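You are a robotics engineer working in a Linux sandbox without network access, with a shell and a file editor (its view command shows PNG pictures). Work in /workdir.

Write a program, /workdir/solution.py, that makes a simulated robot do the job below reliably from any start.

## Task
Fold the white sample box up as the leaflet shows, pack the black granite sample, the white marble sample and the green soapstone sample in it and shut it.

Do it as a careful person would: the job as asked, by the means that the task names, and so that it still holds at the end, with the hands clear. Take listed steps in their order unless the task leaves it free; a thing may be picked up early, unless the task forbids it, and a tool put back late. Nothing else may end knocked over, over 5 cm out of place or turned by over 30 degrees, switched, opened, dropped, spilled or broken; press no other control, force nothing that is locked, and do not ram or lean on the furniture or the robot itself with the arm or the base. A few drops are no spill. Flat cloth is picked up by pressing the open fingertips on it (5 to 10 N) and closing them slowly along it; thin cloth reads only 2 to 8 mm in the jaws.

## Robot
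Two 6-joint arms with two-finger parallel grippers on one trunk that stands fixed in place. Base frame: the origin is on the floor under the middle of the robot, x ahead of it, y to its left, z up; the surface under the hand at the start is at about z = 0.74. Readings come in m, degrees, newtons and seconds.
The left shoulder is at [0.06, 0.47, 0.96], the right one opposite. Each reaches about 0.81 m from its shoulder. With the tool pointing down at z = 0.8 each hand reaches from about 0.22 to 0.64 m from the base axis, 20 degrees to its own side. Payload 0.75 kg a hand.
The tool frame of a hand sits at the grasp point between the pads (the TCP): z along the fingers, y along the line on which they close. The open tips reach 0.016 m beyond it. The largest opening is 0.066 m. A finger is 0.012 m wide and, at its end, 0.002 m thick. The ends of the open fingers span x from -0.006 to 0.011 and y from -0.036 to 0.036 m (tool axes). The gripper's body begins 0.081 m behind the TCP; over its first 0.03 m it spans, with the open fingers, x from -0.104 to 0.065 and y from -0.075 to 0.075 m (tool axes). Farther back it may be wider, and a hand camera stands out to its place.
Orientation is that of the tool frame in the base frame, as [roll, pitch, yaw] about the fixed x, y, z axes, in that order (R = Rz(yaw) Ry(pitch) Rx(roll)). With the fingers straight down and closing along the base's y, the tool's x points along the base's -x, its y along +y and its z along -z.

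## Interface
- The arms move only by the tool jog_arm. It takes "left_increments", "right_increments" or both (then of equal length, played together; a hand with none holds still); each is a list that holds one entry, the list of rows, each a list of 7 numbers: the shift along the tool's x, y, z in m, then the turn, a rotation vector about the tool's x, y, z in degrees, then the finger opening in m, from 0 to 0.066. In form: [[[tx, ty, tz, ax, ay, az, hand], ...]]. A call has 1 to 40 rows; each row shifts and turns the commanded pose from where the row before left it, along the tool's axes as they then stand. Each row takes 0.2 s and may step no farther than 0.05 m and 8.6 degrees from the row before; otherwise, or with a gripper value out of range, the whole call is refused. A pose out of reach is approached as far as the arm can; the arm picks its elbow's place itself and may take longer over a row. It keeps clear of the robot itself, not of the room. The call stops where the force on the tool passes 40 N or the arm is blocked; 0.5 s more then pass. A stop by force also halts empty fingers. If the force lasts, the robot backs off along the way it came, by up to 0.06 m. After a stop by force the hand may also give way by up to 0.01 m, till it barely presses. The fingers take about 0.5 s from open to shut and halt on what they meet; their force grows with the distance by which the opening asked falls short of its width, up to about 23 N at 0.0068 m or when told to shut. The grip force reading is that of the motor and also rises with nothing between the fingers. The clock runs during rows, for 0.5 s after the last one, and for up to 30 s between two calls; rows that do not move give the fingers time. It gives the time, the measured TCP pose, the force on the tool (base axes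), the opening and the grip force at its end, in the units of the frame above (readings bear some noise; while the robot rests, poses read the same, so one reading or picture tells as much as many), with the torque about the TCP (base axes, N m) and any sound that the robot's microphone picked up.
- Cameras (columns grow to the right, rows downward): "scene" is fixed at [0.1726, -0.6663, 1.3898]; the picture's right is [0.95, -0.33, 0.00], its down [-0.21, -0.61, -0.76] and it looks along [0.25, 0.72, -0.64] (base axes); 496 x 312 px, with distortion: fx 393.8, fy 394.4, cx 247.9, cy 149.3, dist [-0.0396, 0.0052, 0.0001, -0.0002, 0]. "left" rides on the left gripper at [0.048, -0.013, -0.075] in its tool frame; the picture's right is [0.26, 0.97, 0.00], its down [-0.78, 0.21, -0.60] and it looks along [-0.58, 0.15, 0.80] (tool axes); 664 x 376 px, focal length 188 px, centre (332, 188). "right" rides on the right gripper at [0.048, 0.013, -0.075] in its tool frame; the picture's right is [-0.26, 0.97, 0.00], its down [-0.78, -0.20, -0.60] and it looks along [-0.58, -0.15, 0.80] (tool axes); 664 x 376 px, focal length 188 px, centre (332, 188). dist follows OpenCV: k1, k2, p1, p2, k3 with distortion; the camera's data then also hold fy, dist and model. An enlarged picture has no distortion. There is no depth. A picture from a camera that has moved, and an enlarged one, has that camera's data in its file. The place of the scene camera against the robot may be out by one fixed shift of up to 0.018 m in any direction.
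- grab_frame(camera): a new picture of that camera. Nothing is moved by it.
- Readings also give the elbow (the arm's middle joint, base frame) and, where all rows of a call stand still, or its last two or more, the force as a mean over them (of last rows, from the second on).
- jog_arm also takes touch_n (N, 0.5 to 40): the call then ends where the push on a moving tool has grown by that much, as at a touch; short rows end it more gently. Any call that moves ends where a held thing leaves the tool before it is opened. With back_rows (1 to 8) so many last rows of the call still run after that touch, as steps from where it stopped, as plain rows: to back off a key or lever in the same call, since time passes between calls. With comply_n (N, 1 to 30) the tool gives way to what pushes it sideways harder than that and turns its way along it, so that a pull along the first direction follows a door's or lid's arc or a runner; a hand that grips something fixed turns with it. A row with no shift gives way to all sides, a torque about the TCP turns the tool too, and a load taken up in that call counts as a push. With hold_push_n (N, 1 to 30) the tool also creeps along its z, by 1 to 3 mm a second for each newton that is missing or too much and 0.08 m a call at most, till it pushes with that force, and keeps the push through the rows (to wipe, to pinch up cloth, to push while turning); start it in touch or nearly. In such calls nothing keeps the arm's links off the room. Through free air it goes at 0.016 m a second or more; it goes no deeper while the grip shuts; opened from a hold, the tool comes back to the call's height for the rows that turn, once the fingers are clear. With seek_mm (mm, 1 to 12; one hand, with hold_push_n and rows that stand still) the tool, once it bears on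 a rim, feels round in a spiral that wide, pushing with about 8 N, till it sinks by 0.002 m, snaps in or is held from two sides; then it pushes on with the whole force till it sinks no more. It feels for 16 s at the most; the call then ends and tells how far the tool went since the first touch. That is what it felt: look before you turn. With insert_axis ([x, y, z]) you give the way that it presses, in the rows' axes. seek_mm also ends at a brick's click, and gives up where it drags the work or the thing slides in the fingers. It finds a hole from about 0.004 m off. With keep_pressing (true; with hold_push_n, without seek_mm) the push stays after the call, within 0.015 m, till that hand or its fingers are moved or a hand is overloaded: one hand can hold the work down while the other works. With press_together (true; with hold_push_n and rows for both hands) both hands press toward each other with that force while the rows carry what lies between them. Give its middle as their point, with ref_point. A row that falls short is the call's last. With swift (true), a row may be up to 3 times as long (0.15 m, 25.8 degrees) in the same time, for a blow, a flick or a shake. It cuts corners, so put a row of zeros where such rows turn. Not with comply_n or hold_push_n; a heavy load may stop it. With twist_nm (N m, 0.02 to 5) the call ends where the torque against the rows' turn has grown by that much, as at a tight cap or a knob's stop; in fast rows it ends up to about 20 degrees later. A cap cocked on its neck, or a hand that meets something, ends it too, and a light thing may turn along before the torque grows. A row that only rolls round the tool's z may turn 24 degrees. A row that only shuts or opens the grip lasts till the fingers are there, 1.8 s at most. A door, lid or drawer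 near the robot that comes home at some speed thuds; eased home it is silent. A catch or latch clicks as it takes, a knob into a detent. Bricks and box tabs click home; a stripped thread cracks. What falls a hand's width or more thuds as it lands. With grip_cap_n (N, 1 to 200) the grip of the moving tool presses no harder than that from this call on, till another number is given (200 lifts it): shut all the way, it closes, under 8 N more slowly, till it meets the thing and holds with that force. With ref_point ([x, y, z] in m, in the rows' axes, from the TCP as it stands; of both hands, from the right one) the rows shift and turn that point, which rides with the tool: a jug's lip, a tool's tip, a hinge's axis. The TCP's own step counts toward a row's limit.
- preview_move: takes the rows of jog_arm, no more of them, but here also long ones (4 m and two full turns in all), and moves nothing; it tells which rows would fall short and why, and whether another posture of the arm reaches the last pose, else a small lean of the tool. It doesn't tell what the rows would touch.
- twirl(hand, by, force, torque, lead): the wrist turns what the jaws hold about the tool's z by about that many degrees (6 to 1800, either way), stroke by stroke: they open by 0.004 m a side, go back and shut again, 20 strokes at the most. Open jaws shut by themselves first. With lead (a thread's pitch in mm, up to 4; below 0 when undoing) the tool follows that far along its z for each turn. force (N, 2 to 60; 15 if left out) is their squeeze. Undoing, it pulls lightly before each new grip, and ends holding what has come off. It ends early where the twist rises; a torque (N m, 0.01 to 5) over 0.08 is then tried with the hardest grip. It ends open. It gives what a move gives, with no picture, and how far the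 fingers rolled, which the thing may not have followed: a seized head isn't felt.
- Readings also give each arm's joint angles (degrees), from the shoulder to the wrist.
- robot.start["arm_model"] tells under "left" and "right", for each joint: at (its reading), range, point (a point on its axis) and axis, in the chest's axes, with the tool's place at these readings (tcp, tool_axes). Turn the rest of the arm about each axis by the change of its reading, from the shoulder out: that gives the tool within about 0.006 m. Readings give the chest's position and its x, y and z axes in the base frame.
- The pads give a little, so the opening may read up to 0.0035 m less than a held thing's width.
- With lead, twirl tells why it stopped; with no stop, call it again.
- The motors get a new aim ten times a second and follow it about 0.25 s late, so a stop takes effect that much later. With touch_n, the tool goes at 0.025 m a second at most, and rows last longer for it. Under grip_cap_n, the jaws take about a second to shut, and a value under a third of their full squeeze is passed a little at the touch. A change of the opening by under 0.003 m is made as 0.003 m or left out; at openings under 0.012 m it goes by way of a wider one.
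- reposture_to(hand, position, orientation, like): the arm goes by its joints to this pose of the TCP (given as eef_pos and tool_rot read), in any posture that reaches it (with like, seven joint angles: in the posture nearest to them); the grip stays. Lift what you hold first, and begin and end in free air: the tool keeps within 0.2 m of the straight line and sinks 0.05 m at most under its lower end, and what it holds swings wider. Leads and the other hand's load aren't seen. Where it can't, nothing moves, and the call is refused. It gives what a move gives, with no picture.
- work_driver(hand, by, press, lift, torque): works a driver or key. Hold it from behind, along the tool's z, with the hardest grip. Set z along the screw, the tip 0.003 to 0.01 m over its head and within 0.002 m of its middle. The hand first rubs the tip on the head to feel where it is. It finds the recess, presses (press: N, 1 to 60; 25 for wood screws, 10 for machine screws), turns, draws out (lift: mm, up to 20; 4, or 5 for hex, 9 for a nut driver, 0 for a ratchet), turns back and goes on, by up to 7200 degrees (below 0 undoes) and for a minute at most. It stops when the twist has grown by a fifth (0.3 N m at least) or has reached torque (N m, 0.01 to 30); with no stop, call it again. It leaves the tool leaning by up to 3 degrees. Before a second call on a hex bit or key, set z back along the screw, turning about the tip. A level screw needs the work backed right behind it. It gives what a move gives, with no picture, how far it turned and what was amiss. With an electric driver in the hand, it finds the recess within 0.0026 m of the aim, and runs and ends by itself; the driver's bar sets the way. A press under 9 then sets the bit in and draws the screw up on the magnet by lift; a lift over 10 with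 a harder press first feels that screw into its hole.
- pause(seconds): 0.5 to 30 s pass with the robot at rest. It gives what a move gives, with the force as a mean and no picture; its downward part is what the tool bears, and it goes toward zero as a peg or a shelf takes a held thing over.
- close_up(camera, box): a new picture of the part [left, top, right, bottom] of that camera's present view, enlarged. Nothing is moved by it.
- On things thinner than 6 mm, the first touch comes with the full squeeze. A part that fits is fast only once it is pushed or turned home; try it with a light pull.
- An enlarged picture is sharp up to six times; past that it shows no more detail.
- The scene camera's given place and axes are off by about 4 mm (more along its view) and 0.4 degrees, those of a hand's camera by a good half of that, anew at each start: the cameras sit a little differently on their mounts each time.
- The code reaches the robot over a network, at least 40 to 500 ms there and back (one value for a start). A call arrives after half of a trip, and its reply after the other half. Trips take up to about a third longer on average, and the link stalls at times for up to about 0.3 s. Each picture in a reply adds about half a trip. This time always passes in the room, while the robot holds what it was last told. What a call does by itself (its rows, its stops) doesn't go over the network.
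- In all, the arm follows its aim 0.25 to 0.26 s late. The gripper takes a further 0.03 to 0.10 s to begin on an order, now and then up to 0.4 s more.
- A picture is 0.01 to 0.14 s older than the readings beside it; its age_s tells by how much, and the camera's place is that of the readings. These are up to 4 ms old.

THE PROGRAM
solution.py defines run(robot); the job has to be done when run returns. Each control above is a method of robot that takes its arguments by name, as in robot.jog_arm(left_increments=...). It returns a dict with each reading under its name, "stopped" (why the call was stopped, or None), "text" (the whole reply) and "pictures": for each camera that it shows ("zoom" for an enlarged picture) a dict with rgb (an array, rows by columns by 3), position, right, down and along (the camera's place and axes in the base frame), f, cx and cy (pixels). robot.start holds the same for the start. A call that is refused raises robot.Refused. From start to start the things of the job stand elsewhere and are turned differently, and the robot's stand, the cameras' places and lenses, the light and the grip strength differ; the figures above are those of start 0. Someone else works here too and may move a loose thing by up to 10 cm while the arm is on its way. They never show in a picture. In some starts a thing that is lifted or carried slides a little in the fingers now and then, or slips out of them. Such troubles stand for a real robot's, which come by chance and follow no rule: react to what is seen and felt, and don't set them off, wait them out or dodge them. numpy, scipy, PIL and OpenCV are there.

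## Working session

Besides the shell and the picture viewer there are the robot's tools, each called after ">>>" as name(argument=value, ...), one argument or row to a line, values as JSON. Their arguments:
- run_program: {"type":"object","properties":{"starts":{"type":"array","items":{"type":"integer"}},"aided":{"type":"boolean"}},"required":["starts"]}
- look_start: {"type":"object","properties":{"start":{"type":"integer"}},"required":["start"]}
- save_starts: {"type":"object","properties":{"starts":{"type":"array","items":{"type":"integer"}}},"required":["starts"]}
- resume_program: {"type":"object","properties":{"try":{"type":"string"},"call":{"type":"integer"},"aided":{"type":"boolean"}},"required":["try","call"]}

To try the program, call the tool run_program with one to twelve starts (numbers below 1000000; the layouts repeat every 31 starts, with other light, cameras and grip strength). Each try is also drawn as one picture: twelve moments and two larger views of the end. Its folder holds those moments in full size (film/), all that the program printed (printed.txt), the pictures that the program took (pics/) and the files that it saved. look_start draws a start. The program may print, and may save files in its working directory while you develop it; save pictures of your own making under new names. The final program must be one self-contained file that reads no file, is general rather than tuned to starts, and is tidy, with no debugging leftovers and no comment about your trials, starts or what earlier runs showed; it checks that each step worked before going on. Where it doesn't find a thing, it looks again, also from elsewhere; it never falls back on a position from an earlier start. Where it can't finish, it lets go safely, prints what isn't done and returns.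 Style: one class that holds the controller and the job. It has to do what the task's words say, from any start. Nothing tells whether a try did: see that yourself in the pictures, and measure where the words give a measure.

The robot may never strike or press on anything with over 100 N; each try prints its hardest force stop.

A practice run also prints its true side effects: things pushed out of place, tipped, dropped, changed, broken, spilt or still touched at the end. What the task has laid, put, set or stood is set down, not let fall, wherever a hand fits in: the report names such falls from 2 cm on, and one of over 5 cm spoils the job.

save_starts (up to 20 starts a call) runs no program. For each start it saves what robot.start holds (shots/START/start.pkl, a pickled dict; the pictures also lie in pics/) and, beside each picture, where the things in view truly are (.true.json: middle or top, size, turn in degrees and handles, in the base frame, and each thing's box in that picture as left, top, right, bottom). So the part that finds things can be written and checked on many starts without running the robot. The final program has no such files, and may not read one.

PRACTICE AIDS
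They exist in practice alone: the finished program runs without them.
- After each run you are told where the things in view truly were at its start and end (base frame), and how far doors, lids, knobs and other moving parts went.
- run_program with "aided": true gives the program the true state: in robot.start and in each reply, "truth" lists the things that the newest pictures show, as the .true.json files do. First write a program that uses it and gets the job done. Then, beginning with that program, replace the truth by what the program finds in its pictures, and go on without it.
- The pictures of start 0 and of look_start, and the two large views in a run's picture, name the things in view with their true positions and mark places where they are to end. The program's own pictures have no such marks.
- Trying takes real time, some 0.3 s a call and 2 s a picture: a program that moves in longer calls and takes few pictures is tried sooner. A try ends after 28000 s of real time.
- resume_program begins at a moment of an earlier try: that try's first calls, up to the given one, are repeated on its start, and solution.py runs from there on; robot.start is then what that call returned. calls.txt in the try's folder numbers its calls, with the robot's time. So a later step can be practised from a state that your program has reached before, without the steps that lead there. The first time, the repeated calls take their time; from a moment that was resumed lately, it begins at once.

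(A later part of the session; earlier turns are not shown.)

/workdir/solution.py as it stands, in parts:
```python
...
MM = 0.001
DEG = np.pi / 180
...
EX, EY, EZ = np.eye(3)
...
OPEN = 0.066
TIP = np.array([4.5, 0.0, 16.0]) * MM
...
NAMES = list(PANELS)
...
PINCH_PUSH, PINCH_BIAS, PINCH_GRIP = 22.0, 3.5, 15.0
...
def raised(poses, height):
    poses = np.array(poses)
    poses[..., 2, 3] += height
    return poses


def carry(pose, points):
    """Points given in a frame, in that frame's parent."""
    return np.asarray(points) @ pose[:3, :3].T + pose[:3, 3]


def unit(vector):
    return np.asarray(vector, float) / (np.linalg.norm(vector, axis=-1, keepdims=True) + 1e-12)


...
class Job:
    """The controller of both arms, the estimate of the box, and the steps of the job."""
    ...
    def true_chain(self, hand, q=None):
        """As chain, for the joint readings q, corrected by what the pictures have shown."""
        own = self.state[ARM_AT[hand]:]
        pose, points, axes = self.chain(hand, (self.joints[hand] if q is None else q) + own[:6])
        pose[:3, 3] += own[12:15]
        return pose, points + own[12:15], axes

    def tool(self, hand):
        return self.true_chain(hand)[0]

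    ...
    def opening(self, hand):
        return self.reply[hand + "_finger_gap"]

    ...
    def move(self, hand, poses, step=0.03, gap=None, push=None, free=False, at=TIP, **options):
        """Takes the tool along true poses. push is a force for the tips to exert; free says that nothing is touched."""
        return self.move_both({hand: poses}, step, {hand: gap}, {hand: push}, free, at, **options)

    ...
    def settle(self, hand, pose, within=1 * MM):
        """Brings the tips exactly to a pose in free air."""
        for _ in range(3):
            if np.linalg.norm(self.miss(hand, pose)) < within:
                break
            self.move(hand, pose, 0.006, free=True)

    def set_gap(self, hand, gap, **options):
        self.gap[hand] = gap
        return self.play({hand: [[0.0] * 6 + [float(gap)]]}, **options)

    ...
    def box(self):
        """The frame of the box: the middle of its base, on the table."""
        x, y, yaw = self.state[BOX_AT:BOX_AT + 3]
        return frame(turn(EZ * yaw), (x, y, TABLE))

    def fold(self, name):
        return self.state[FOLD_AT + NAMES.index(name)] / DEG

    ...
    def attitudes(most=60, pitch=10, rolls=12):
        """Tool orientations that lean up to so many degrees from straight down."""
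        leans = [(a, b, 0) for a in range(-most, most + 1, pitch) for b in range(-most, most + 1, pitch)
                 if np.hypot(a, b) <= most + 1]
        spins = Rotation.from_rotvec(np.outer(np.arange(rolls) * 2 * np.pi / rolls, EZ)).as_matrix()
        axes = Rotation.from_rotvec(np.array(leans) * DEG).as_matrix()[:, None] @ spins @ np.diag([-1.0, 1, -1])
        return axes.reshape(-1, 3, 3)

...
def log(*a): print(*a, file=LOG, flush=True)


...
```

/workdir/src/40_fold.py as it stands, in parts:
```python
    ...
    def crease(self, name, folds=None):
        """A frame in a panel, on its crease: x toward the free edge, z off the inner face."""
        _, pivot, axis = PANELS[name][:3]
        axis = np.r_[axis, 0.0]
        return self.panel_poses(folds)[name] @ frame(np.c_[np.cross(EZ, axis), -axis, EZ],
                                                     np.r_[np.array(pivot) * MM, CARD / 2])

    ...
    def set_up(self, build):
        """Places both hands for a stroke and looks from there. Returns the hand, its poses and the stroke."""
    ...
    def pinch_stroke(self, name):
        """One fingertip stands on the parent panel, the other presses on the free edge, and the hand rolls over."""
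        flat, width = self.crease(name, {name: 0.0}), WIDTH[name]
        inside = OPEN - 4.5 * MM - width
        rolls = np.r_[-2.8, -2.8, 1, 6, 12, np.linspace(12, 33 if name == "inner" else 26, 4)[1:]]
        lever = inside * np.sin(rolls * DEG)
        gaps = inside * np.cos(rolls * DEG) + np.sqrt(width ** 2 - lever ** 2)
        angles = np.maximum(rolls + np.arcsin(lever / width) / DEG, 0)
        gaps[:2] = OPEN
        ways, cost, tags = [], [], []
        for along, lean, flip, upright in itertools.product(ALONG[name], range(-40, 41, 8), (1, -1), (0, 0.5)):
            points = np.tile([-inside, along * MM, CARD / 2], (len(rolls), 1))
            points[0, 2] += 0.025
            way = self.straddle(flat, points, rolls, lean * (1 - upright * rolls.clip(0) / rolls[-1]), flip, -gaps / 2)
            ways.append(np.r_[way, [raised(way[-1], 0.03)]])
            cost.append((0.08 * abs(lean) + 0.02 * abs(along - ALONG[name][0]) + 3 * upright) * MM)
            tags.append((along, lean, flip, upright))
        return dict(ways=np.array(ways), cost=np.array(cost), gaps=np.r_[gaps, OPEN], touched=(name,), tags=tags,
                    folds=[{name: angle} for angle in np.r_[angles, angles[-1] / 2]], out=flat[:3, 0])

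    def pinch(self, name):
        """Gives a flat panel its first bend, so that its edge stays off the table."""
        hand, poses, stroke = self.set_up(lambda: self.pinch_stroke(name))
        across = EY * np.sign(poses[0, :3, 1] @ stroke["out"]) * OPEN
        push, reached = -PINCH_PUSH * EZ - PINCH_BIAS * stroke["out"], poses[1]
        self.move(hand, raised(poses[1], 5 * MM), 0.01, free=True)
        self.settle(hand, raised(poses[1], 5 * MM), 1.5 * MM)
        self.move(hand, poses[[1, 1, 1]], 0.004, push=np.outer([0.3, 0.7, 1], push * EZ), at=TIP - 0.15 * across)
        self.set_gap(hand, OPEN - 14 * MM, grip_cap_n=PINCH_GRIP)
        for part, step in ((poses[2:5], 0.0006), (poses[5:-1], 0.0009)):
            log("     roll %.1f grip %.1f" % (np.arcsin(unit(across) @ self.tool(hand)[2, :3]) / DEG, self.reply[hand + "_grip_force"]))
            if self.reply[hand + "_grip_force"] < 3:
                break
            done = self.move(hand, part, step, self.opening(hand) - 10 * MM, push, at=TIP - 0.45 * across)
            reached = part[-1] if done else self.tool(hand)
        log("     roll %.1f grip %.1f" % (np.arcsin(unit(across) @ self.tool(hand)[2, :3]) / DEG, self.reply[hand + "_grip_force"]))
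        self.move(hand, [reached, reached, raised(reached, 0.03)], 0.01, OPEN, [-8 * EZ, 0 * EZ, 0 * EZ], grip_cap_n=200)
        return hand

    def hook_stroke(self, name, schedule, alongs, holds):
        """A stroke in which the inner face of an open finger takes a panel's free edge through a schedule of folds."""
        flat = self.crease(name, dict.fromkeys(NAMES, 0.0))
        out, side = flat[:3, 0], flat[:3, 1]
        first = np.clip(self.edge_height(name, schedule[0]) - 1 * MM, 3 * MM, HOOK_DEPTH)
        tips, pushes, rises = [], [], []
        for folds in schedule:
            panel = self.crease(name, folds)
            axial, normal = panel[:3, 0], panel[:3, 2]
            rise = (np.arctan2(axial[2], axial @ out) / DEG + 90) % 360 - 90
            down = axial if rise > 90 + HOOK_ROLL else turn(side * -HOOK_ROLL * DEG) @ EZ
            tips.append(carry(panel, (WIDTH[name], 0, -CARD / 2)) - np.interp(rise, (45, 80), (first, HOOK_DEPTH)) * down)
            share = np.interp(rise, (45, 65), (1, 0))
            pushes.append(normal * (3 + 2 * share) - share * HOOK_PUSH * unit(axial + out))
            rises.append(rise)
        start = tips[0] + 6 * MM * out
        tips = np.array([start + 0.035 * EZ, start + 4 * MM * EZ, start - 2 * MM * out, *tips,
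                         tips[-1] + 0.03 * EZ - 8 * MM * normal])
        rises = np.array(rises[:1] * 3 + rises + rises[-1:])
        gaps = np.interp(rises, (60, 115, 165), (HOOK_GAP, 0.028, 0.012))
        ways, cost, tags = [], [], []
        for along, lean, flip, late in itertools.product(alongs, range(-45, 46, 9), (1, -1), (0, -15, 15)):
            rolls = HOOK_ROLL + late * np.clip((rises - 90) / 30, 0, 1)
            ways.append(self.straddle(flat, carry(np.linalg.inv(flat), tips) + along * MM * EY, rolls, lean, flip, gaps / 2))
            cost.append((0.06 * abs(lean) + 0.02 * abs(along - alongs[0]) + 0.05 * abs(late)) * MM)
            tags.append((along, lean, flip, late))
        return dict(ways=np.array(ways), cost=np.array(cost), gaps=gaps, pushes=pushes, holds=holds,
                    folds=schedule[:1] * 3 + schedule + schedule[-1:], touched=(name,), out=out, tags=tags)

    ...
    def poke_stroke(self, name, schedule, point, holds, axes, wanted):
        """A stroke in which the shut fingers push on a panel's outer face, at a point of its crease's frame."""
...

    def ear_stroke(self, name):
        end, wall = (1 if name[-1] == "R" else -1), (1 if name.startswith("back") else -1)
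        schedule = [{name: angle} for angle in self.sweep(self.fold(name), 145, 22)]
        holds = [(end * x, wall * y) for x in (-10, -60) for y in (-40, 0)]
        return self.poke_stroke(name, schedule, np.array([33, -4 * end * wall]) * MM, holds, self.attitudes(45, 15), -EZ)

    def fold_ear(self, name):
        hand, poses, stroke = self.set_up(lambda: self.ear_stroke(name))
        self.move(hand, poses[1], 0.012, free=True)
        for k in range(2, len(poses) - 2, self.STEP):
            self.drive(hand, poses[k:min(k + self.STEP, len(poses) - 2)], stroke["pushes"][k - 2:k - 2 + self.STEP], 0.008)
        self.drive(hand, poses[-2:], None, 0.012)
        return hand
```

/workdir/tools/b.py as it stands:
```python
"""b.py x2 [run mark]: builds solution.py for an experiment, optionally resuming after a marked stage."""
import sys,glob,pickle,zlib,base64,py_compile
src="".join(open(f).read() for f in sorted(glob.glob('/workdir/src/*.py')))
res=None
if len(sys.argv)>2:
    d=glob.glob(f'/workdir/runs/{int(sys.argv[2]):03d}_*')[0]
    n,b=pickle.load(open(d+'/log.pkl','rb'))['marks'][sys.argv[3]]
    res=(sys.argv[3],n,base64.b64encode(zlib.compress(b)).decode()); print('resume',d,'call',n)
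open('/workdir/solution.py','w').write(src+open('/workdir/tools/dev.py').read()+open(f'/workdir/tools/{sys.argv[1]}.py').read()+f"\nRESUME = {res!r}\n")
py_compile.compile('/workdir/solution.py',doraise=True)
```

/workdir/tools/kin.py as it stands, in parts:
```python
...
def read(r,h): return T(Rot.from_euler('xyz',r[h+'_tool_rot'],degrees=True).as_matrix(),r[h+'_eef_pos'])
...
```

```bash
cd /workdir
python3 - <<'EOF'
p='src/40_fold.py'; s=open(p).read()
a=s.index("    def pinch(self, name):"); b=s.index("    def hook_stroke(")
s=s[:a]+'''    def pinch(self, name):
        """Gives a flat panel its first bend, so that its edge stays off the table."""
        hand, poses, stroke = self.set_up(lambda: self.pinch_stroke(name))
        across, force = EY * np.sign(poses[0, :3, 1] @ stroke["out"]) * OPEN, PINCH_PUSH

        def press(path, step, share, gap=None, ramp=1.0):
            nonlocal force
            done = self.move(hand, path, step, gap, np.outer(ramp, -force * EZ - PINCH_BIAS * stroke["out"]),
                             at=TIP - (share - 0.5) * across)
            short = np.clip(PINCH_PUSH + 2 - self.force(hand)[2], -4, 10) * done
            force += 0.8 * short
            log("     roll %.1f grip %.1f force %.0f" % (np.arcsin(unit(across) @ self.tool(hand)[2, :3]) / DEG, self.reply[hand + "_grip_force"], force))
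            return done, short

        self.move(hand, raised(poses[1], 6 * MM), 0.01, free=True)
        self.settle(hand, raised(poses[1], 6 * MM), 1.5 * MM)
        if abs(press(poses[[1, 1, 1, 2]], 0.004, 0.65, ramp=[0.3, 0.7, 1, 1])[1]) > 3:
            press(poses[[2, 2]], 0.004, 0.65)
        self.set_gap(hand, OPEN - 14 * MM, grip_cap_n=PINCH_GRIP)
        for part, step in ((poses[3:5], 0.0007), (poses[5:7], 0.0007), (poses[7:-1], 0.0009)):
            if self.reply[hand + "_grip_force"] < 3 or not press(part, step, 0.95, self.opening(hand) - 10 * MM)[0]:
                break
        reached = self.true_chain(hand, self.goal[hand])[0]
        self.move(hand, [reached] * 3, 0.01, OPEN, np.outer([0.5, 0.2, 0], -force * EZ * self.load[hand].any()))
        self.move(hand, raised(reached, 0.03), 0.012, grip_cap_n=200)
        return hand

'''+s[b:]
s=s.replace("rolls = np.r_[-2.8, -2.8, 1, 6, 12, np.linspace(12, 33 if name == \"inner\" else 26, 4)[1:]]",'rolls = np.r_[-4.2, -4.2, -2.8, 1, 5, 10, 15, 21, 27, [33] * (name == "inner")]')
s=s.replace("        gaps[:2] = OPEN\n","        gaps[:3] = OPEN\n")
a=s.index("    def ear_stroke("); b=s.index("    def fold_ear(")
s=s[:a]+'''    def ear_stroke(self, name):
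        """The side gives way while its ear is pushed in, so the tips aim at where that takes the ear."""
        end, wall, side = (1 if name[-1] == "R" else -1), (1 if name.startswith("back") else -1), "side" + name[-1]
        first, rest = self.fold(name), self.fold(side)
        schedule = [{name: first}] + [{name: angle, side: np.interp(angle, (0, 25, 50, 100), (108, 100, 90, rest))}
                                      for angle in np.linspace(first, 148, 8)]
        holds = [(end * x, wall * y) for x in (-10, -60) for y in (-40, 0)]
        point = np.array([38 - 2 * wall, 0]) * MM
        point[1] = (14 - 23.5) * MM * self.crease(name, dict.fromkeys(NAMES, 0.0))[:3, 1] @ self.box()[:3, 0] * end
        return self.poke_stroke(name, schedule, point, holds, self.attitudes(45, 15), -EZ)

'''+s[b:]
s=s.replace("point[1] = (14 - 23.5) * MM * self.crease(name, dict.fromkeys(NAMES, 0.0))[:3, 1] @ self.box()[:3, 0] * end","point[1] = 9 * MM * end * wall")
s=s.replace("        point = np.array([38 - 2 * wall, 0]) * MM\n        point[1] = 9 * MM * end * wall\n","        point = np.array([38 - 2 * wall, 9 * end * wall]) * MM\n")
open(p,'w').write(s)
EOF
python3 tools/b.py x7 29 sides && cat > /tmp/e.py <<'EOF'
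import pickle,runpy,numpy as np,os
os.chdir('/tmp')
G=runpy.run_path('/workdir/solution.py'); Job=G['Job']; carry=G['carry']
d=pickle.load(open('/workdir/runs/029_start26/log.pkl','rb'))
j=Job.__new__(Job); j.__dict__.update(d['keep'])
for n in ("front earR","front earL","back earR","back earL"):
    end=1 if n[-1]=='R' else -1; wall=1 if n[0]=='b' else -1
    print(n, carry(np.linalg.inv(j.box())@j.crease(n,{n:0,'side'+n[-1]:90}),np.array([38-2*wall,9*end*wall,0])*.001)*1000)
EOF
python3 /tmp/e.py; python3 tools/fake.py 26 && grep -E "choose|TROUB" /tmp/log.txt | cut -c1-150
```

```text
resume /workdir/runs/029_start26 call 96
front earR [ 111.5 -108.2   16. ]
front earL [-111.5 -108.2   16. ]
back earR [111.5 104.2  16. ]
back earL [-111.5  104.2   16. ]
MARK ears 133
MARK wall 165Traceback (most recent call last):
  File "/workdir/tools/fake.py", line 27, in <module>
    import os;os.chdir('/tmp');runpy.run_path('/workdir/solution.py')['run'](Fake(int(sys.argv[1])))
                               ~~~~~~~~~~~~~~~~~~~~~~~~~~~~~~~~~~~~~~~~~~~~~^^^^^^^^^^^^^^^^^^^^^^^^
  File "/workdir/solution.py", line 1232, in run
    getattr(job, name)()
    ~~~~~~~~~~~~~~~~~~^^
  File "/workdir/solution.py", line 1265, in tucked
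    h = s.tuck(); s.fake(front=90, top=90, inner=90); s.sync(h)
  File "/workdir/solution.py", line 1039, in tuck
    hand, poses, stroke = self.set_up(self.tuck_stroke)
                          ~~~~~~~~~~~^^^^^^^^^^^^^^^^^^
  File "/workdir/solution.py", line 883, in set_up
    self.observe(self.take(hand))
    ~~~~~~~~~~~~^^^^^^^^^^^^^^^^^
  File "/workdir/solution.py", line 1202, in observe
    a, b = super().observe(v)
           ~~~~~~~~~~~~~~~^^^
  File "/workdir/solution.py", line 596, in observe
    shows[shows] = sample(view["masked"], self.box_points(view, visible_only=False)[0][None, shows])[0] == 0
                   ~~~~~~^^^^^^^^^^^^^^^^^^^^^^^^^^^^^^^^^^^^^^^^^^^^^^^^^^^^^^^^^^^^^^^^^^^^^^^^^^^
  File "/workdir/solution.py", line 125, in sample
    return cv2.remap(image, pixels[..., 0].astype("f4"), pixels[..., 1].astype("f4"), cv2.INTER_LINEAR,
           ~~~~~~~~~^^^^^^^^^^^^^^^^^^^^^^^^^^^^^^^^^^^^^^^^^^^^^^^^^^^^^^^^^^^^^^^^^^^^^^^^^^^^^^^^^^^
                     borderMode=cv2.BORDER_REPLICATE)
                     ^^^^^^^^^^^^^^^^^^^^^^^^^^^^^^^^
cv2.error: OpenCV(4.12.0) /io/opencv/modules/imgproc/src/imgwarp.cpp:1703: error: (-215:Assertion failed) !_map1.empty() in function 'remap'
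```

```bash
cd /workdir && wc -l src/*.py tools/*.py && cat src/00_head.py src/10_arm.py
```

```text
   153 src/00_head.py
   178 src/10_arm.py
   267 src/20_see.py
   155 src/30_plan.py
   338 src/40_fold.py
    19 tools/a1.py
    39 tools/a2.py
    39 tools/a3.py
    10 tools/b.py
   146 tools/dev.py
    27 tools/e1.py
    26 tools/e2.py
    30 tools/e3.py
    27 tools/fake.py
    36 tools/kin.py
    21 tools/lay.py
    15 tools/mont.py
    78 tools/old_pinch.py
    28 tools/r1.py
    29 tools/r2.py
    80 tools/vis.py
    39 tools/x1.py
    51 tools/x2.py
    26 tools/x3.py
    34 tools/x4.py
    25 tools/x5.py
    48 tools/x6.py
    34 tools/x7.py
  1998 total
"""Folds a roll-end mailer box from its flat blank, packs three stone samples in it and shuts it."""

import itertools

import cv2
import numpy as np
from scipy.spatial.transform import Rotation

MM = 0.001
DEG = np.pi / 180
TABLE = 0.74
CARD = 3 * MM
STONE = np.array([75, 50, 18]) * MM
HANDS = ("left", "right")
OTHER = {"left": "right", "right": "left"}
EX, EY, EZ = np.eye(3)
DOWN = np.diag([-1.0, 1.0, -1.0])

# The arms: links, joint stiffness (N m / rad) and the half width of each joint's friction band.
MIRROR = {"left": -1.0, "right": 1.0}
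UPPER_ARM, UPPER_ARM_BEND, FOREARM, WRIST_TO_TCP = 0.30585, 11.23 * DEG, 0.3, 0.1998
JOINTS = [0, 1, 3, 4, 5, 6]
STIFFNESS = np.array([72.0, 280.0, 230.0, 52.0, 52.0, 22.0])
FRICTION_BAND = np.array([0.3, 0.7, 0.45, 0.2, 0.15, 0.3]) * DEG
OPEN = 0.066
TIP = np.array([4.5, 0.0, 16.0]) * MM
MOUNT = {"left": ([47.7, -12.65, -75.0], [-31.16, -24.0, 72.44]),
         "right": ([47.7, 12.65, -75.0], [-25.68, -33.39, 100.79])}

# The shape of a hand in its tool frame, in mm: blocks by their corners, and a finger by its
# half width and its thickness at several distances from its end. The robot's own body is a slab.
HAND_BLOCKS = (((-20, -75, -106), (30, 75, -76)), ((30, -34, -95), (65, 34, -69)),
               ((-106, -22, -145), (-20, 22, -97)), ((-32, -36, -220), (36, 36, -100)))
FINGER = ((0, 5, 2), (20, 12, 10), (40, 19, 19), (58, 28, 25), (74, 30, 25))
BODY_FRONT, BODY_TOP = 0.185, 0.87

# The blank in mm, lying flat: x along the box, y toward the lid. R is the side at +x, L the side at -x.
# Each panel: parent, a point of its crease, the crease's axis, its outline and which edges of that are not cut.
PANELS = {
    "base": (None, (0, 0), (1, 0), [(-111.5, -71.5), (111.5, -71.5), (111.5, 71.5), (-111.5, 71.5)], (0, 1, 2, 3)),
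    "front": ("base", (0, -71.5), (-1, 0),
              [(-111.5, -71.5), (111.5, -71.5), (113, -76), (113, -116.5), (-113, -116.5), (-113, -76)], (0, 3)),
    "top": ("front", (0, -116.5), (-1, 0),
            [(-108.6, -116.5), (108.6, -116.5), (108.6, -123.4), (-108.6, -123.4)], (0, 2)),
    "inner": ("top", (0, -123.4), (-1, 0),
              [(-108.6, -123.4), (108.6, -123.4), (106, -166.5), (79, -166.5), (77, -169.5), (46, -169.5),
               (44, -166.5), (-44, -166.5), (-46, -169.5), (-77, -169.5), (-79, -166.5), (-106, -166.5)], (0,)),
    "back": ("base", (0, 71.5), (1, 0), [(-111.5, 71.5), (111.5, 71.5), (111.5, 116.6), (-111.5, 116.6)], (0, 2)),
    "lid": ("back", (0, 116.6), (1, 0),
            [(-107.3, 116.6), (107.3, 116.6), (107.3, 249.8), (-107.3, 249.8)], (0, 1, 2, 3)),
    "flap": ("lid", (0, 249.8), (1, 0), [(-102.3, 249.8), (102.3, 249.8), (90.8, 286.3), (-90.8, 286.3)], (0,)),
}
for _end, _s in (("R", 1), ("L", -1)):
    for _name, _parent, _pivot, _axis, _outline, _uncut in (
            ("side", "base", (111.5, 0), (0, -_s),
             [(111.5, 68.2), (111.5, -68.2), (156.6, -68.2), (156.6, 68.2)], (0, 1, 3)),
            ("front ear", "side" + _end, (135, -68.2), (-1, 0),
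             [(114.9, -68.2), (154.8, -68.2), (154.8, -105.5), (144.8, -126), (114.9, -126)], (0,)),
            ("back ear", "side" + _end, (135, 68.2), (1, 0),
             [(114.9, 68.2), (154.8, 68.2), (154.8, 100.5), (145, 119.5), (114.9, 119.5)], (0,)),
            ("wing", "lid", (107.3, 183), (0, -_s),
             [(107.3, 242.7), (107.3, 122.5), (114.5, 124), (120.3, 128), (127, 135), (135, 147), (143.7, 163),
              (143.7, 228)], (0,))):
        PANELS[_name + _end] = (_parent, (_s * _pivot[0], _pivot[1]), _axis,
                                [(_s * x, y) for x, y in _outline], _uncut)
NAMES = list(PANELS)
WIDTH = {name: width * MM for name, width in (("sideR", 45.1), ("sideL", 45.1), ("front", 45.0), ("inner", 43.1),
                                              ("wingR", 36.4), ("wingL", 36.4), ("flap", 36.5))}
ALONG = {"sideR": (0, 25, -25, 50, -50), "sideL": (0, 25, -25, 50, -50), "inner": (0, 22, -22, 92, -92),
         "wingR": (12, 32, -8), "wingL": (-12, -32, 8), "flap": (0, 35, -35, 70, -70)}
PINCH_PUSH, PINCH_BIAS, PINCH_GRIP = 22.0, 3.5, 15.0
HOOK_DEPTH, HOOK_PUSH = 11 * MM, 5.0
SLOT = (43.5, 80.0, -67.7, -62.7)

# Strokes: the force that holds the card down, the roll and opening of a hooking hand, and a clearance that is ample.
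HOLD_DOWN, HOOK_ROLL, HOOK_GAP, AMPLE = 22.0, -6.0, 0.045, 8 * MM

# Where the estimated quantities lie in the state vector.
ARM_AT = {"left": 0, "right": 15}     # six joint offsets, camera shift, camera turn, shift of the stand
SCENE_AT, SHAKE_AT, BOX_AT, FOLD_AT = 30, 36, 42, 45
STATE_SIZE = FOLD_AT + len(NAMES)


class Trouble(Exception):
    """A step cannot be done as things stand."""


def turn(vector):
    """The rotation matrix of a rotation vector."""
    return cv2.Rodrigues(np.array(vector, float))[0]


def turn_vector(matrix):
    return Rotation.from_matrix(matrix).as_rotvec()


def frame(axes=np.eye(3), origin=(0, 0, 0)):
    pose = np.eye(4)
    pose[:3, :3], pose[:3, 3] = axes, origin
    return pose


def raised(poses, height):
    poses = np.array(poses)
    poses[..., 2, 3] += height
    return poses


def carry(pose, points):
    """Points given in a frame, in that frame's parent."""
    return np.asarray(points) @ pose[:3, :3].T + pose[:3, 3]


def unit(vector):
    return np.asarray(vector, float) / (np.linalg.norm(vector, axis=-1, keepdims=True) + 1e-12)


def between(a, b, share):
    """The pose a share of the way from a to b."""
    return frame(a[:3, :3] @ turn(share * turn_vector(a[:3, :3].T @ b[:3, :3])),
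                 a[:3, 3] + share * (b[:3, 3] - a[:3, 3]))


def sample(image, pixels):
    return cv2.remap(image, pixels[..., 0].astype("f4"), pixels[..., 1].astype("f4"), cv2.INTER_LINEAR,
                     borderMode=cv2.BORDER_REPLICATE)


class Job:
    """The controller of both arms, the estimate of the box, and the steps of the job."""

    def __init__(self, robot):
        self.robot = robot
        start = robot.start
        self.shoulder = {h: np.array(start["arm_model"][h]["point"][1]) + start["chest position"] for h in HANDS}
        self.limits = np.array(start["arm_model"]["left"]["range"])[JOINTS] * DEG
        self.state = np.zeros(STATE_SIZE)
        arm = [1.5 * DEG] * 6 + [3 * MM] * 3 + [0.3 * DEG] * 3 + [1 * MM] * 3
        self.cov = np.diag(np.square(2 * arm + [10 * MM] * 3 + [0.4 * DEG] * 3 + [0] * (STATE_SIZE - SHAKE_AT)))
        self.joints, self.reply = {}, None
        self.note(start)
        self.command = {h: self.read_pose(start, h) for h in HANDS}
        self.gap = {h: OPEN for h in HANDS}
        self.heading = {h: np.zeros(6) for h in HANDS}
        self.goal = {h: self.joints[h].copy() for h in HANDS}
        self.load = {h: np.zeros(6) for h in HANDS}
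        self.band = {h: np.c_[np.zeros(6), FRICTION_BAND] for h in HANDS}
        self.band_cov = {h: np.array([np.diag([(0.4 * DEG) ** 2, (0.4 * w) ** 2]) for w in FRICTION_BAND])
                         for h in HANDS}
        self.seen_at = {h: self.joints[h].copy() for h in HANDS}
        self.edges, self.skin = self.model_edges(), self.model_skin()
        self.leaflet, self.stones, self.holding = None, {}, None

    # ---------------------------------------------------------------- the arms

    def chain(self, hand, q):
        """The tool's pose at these joint angles, with a point on each joint's axis and the axis."""
        s = MIRROR[hand]
        waist = turn(EZ * s * q[0])
        fore = waist @ turn(EY * (q[1] + q[2] - np.pi / 2))
        rolled = fore @ turn(EX * s * q[3])
        last = rolled @ turn(EY * q[4]) @ turn(EX * s * q[5])
        shoulder = self.shoulder[hand]
        elbow = shoulder + UPPER_ARM * (waist @ turn(EY * (q[1] + UPPER_ARM_BEND)))[:, 2]
        wrist = elbow + FOREARM * fore[:, 0]
        pose = frame(np.c_[-last[:, 2], last[:, 1], last[:, 0]], wrist + WRIST_TO_TCP * last[:, 0])
        return (pose, np.array([shoulder, shoulder, elbow, wrist, wrist, wrist]),
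                np.array([s * EZ, waist[:, 1], waist[:, 1], s * fore[:, 0], rolled[:, 1], s * last[:, 0]]))

    def solve(self, hand, poses):
        """The joint angles of one or many tool poses, and by how much they keep inside the joints' ranges."""
        s = MIRROR[hand]
        wrist = poses[..., :3, 3] - WRIST_TO_TCP * poses[..., :3, 2] - self.shoulder[hand]
        azimuth = np.arctan2(wrist[..., 1], wrist[..., 0])
        out, up = np.hypot(wrist[..., 0], wrist[..., 1]), wrist[..., 2]
        span = np.hypot(out, up)
        rise = np.arctan2(up, out)
        at_shoulder = np.arccos(np.clip((span ** 2 + UPPER_ARM ** 2 - FOREARM ** 2) / (2 * span * UPPER_ARM), -1, 1))
        at_wrist = np.arccos(np.clip((span ** 2 + FOREARM ** 2 - UPPER_ARM ** 2) / (2 * span * FOREARM), -1, 1))
        lean, dip = np.pi / 2 - rise - at_shoulder - UPPER_ARM_BEND, at_wrist - rise
        ca, sa, cd, sd = np.cos(azimuth), np.sin(azimuth), np.cos(dip), np.sin(dip)
        fore = np.stack([np.stack([ca * cd, sa * cd, -sd], -1), np.stack([-sa, ca, 0 * ca], -1),
                         np.stack([ca * sd, sa * sd, cd], -1)], -2)
        m = fore @ poses[..., :3, :3]
        q = np.stack([s * azimuth, lean, dip - lean + np.pi / 2, s * np.arctan2(m[..., 1, 2], -m[..., 2, 2]),
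                      np.arccos(np.clip(m[..., 0, 2], -1, 1)), s * np.arctan2(m[..., 0, 1], -m[..., 0, 0])], -1)
        room = np.minimum(q - self.limits[:, 0], self.limits[:, 1] - q).min(-1)
        return q, np.minimum(room, np.minimum(at_shoulder + at_wrist - 12 * DEG, q[..., 4] - 12 * DEG))

    @staticmethod
    def read_pose(reply, hand):
        return frame(Rotation.from_euler("xyz", reply[hand + "_tool_rot"], degrees=True).as_matrix(),
                     reply[hand + "_eef_pos"])

    def note(self, reply):
        self.reply = reply
        for hand in HANDS:
            self.joints[hand] = self.solve(hand, self.read_pose(reply, hand))[0]

    def true_chain(self, hand, q=None):
        """As chain, for the joint readings q, corrected by what the pictures have shown."""
        own = self.state[ARM_AT[hand]:]
        pose, points, axes = self.chain(hand, (self.joints[hand] if q is None else q) + own[:6])
        pose[:3, 3] += own[12:15]
        return pose, points + own[12:15], axes

    def tool(self, hand):
        return self.true_chain(hand)[0]

    def readings_for(self, hand, poses):
        """The joint readings at which the tool truly has these poses, and the room left in the joints."""
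        own = self.state[ARM_AT[hand]:]
        shifted = np.array(poses)
        shifted[..., :3, 3] -= own[12:15]
        q, room = self.solve(hand, shifted)
        return q - own[:6], room

    def force(self, hand):
        return np.array(self.reply[hand + "_wrist_force"])

    def opening(self, hand):
        return self.reply[hand + "_finger_gap"]

    def waypoints(self, hand, poses, step, push=None, gap=None, at=TIP):
        """Joint goals, joint loads and openings, one per row, along true poses; the last rows are short.

        push (a force) and gap are given once, or once for each pose.
        """
        pushes = np.broadcast_to(np.zeros(3) if push is None else push, (len(poses), 3))
        gaps = np.broadcast_to(self.gap[hand] if gap is None else gap, len(poses))
        here, path, along = self.true_chain(hand, self.goal[hand])[0], [], []
        for k, pose in enumerate(poses):
            swing = np.linalg.norm(turn_vector(here[:3, :3].T @ pose[:3, :3]))
            length = max(np.linalg.norm(pose[:3, 3] - here[:3, 3]), swing * min(0.22, step / (2.5 * DEG)))
            count = int(np.ceil(max(length / step, swing / (6.5 * DEG), 1e-3)))
            shares = list(np.arange(1, count + 1) / count)
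            if k == len(poses) - 1 and length / count > 6 * MM:
                shares[-1:] = [1 - 0.4 / count, 1 - 0.1 / count, 1]
            path += [between(here, pose, share) for share in shares]
            along += [k - 1 + share for share in shares]
            here = pose
        q, room = self.readings_for(hand, np.array(path))
        if room.min() < 0 or np.abs(np.diff(np.vstack([self.goal[hand], q]), axis=0)).max() > 60 * DEG:
            raise Trouble(f"the {hand} hand cannot reach along its way")
        keys, points = np.arange(len(poses)), []
        for angles, place in zip(q, along):
            pose, centres, axes = self.chain(hand, angles)
            force = [np.interp(place, keys, column) for column in pushes.T]
            points.append((angles, np.cross(axes, carry(pose, at) - centres) @ force / STIFFNESS,
                           np.interp(place, keys, gaps), np.array(force)))
        return points

    def rows_for(self, hand, points):
        """Rows that lead each joint by its friction band and load, so that it arrives at its goal."""
        rows, last = [], np.where(self.load[hand] == 0, self.joints[hand], self.goal[hand])
        for q, load, gap, *_ in points:
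            moved = np.abs(q - last) > 0.04 * DEG
            self.heading[hand] = np.where(moved, np.sign(q - last), self.heading[hand])
            last = np.where(moved, q, last)
            lead = self.band[hand][:, 0] + self.heading[hand] * self.band[hand][:, 1]
            wanted = np.clip(q + lead + load, self.limits[:, 0] + DEG, self.limits[:, 1] - DEG)
            pose, before = self.chain(hand, wanted)[0], self.command[hand]
            count = int(np.ceil(max(np.linalg.norm(pose[:3, 3] - before[:3, 3]) / 0.048, 1e-3,
                                    np.linalg.norm(turn_vector(before[:3, :3].T @ pose[:3, :3])) / (8.4 * DEG))))
            for k in range(count):
                after = between(before, pose, (k + 1) / count)
                step = np.linalg.inv(self.command[hand]) @ after
                rows.append([*map(float, step[:3, 3]), *map(float, turn_vector(step[:3, :3]) / DEG), float(gap)])
                self.command[hand] = after
            self.goal[hand], self.load[hand], self.gap[hand] = q, load, gap
        return rows

    def play(self, rows, **options):
        """Sends rows for one or both hands. Tells whether all were played; if not, starts afresh from the readings."""
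        length = max(len(r) for r in rows.values())
        rows = {h: r + [[0.0] * 6 + r[-1][6:]] * (length - len(r)) for h, r in rows.items()}
        for first in range(0, length, 40):
            reply = self.robot.jog_arm(**{h + "_increments": [r[first:first + 40]] for h, r in rows.items()},
                                       **options)
            self.note(reply)
            if reply["stopped"] or "out of reach" in reply["text"]:
                for hand in rows:
                    self.command[hand], self.goal[hand] = self.read_pose(reply, hand), self.joints[hand].copy()
                    self.load[hand] = np.zeros(6)
                return False
        return True

    def learn_friction(self, hand, before):
        """After a move through free air: how far each moving joint came to rest behind its command."""
        trail = self.solve(hand, self.command[hand])[0] - self.joints[hand]
        travel = self.joints[hand] - before
        for j in range(6):
            cov = self.band_cov[hand][j]
            cov[0, 0] += (0.004 * np.linalg.norm(travel[1:5])) ** 2 + (0.03 * DEG) ** 2
            if travel[j] * self.heading[hand][j] > 0.15 * DEG:
                row = np.array([1.0, self.heading[hand][j]])
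                gain = cov @ row / (row @ cov @ row + (0.15 * DEG) ** 2)
                self.band[hand][j] += gain * np.clip(trail[j] - row @ self.band[hand][j], -DEG, DEG)
                self.band[hand][j, 1] = max(self.band[hand][j, 1], 0.0)
                cov -= np.outer(gain, row @ cov)

    def move(self, hand, poses, step=0.03, gap=None, push=None, free=False, at=TIP, **options):
        """Takes the tool along true poses. push is a force for the tips to exert; free says that nothing is touched."""
        return self.move_both({hand: poses}, step, {hand: gap}, {hand: push}, free, at, **options)

    def move_both(self, paths, step=0.03, gaps=None, pushes=None, free=False, at=TIP, **options):
        before = dict(self.joints)
        points = {h: self.waypoints(h, np.reshape(p, (-1, 4, 4)), step, (pushes or {}).get(h), (gaps or {}).get(h), at)
                  for h, p in paths.items()}
        rows = {hand: self.rows_for(hand, points[hand]) for hand in paths}
        done = self.play(rows, **options)
        if done and free:
            for hand in paths:
                self.learn_friction(hand, before[hand])
        return done

    def miss(self, hand, pose):
        """From where the tips would be in this pose to where they are."""
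        return carry(self.tool(hand), TIP) - carry(pose, TIP)

    def settle(self, hand, pose, within=1 * MM):
        """Brings the tips exactly to a pose in free air."""
        for _ in range(3):
            if np.linalg.norm(self.miss(hand, pose)) < within:
                break
            self.move(hand, pose, 0.006, free=True)

    def set_gap(self, hand, gap, **options):
        self.gap[hand] = gap
        return self.play({hand: [[0.0] * 6 + [float(gap)]]}, **options)
```

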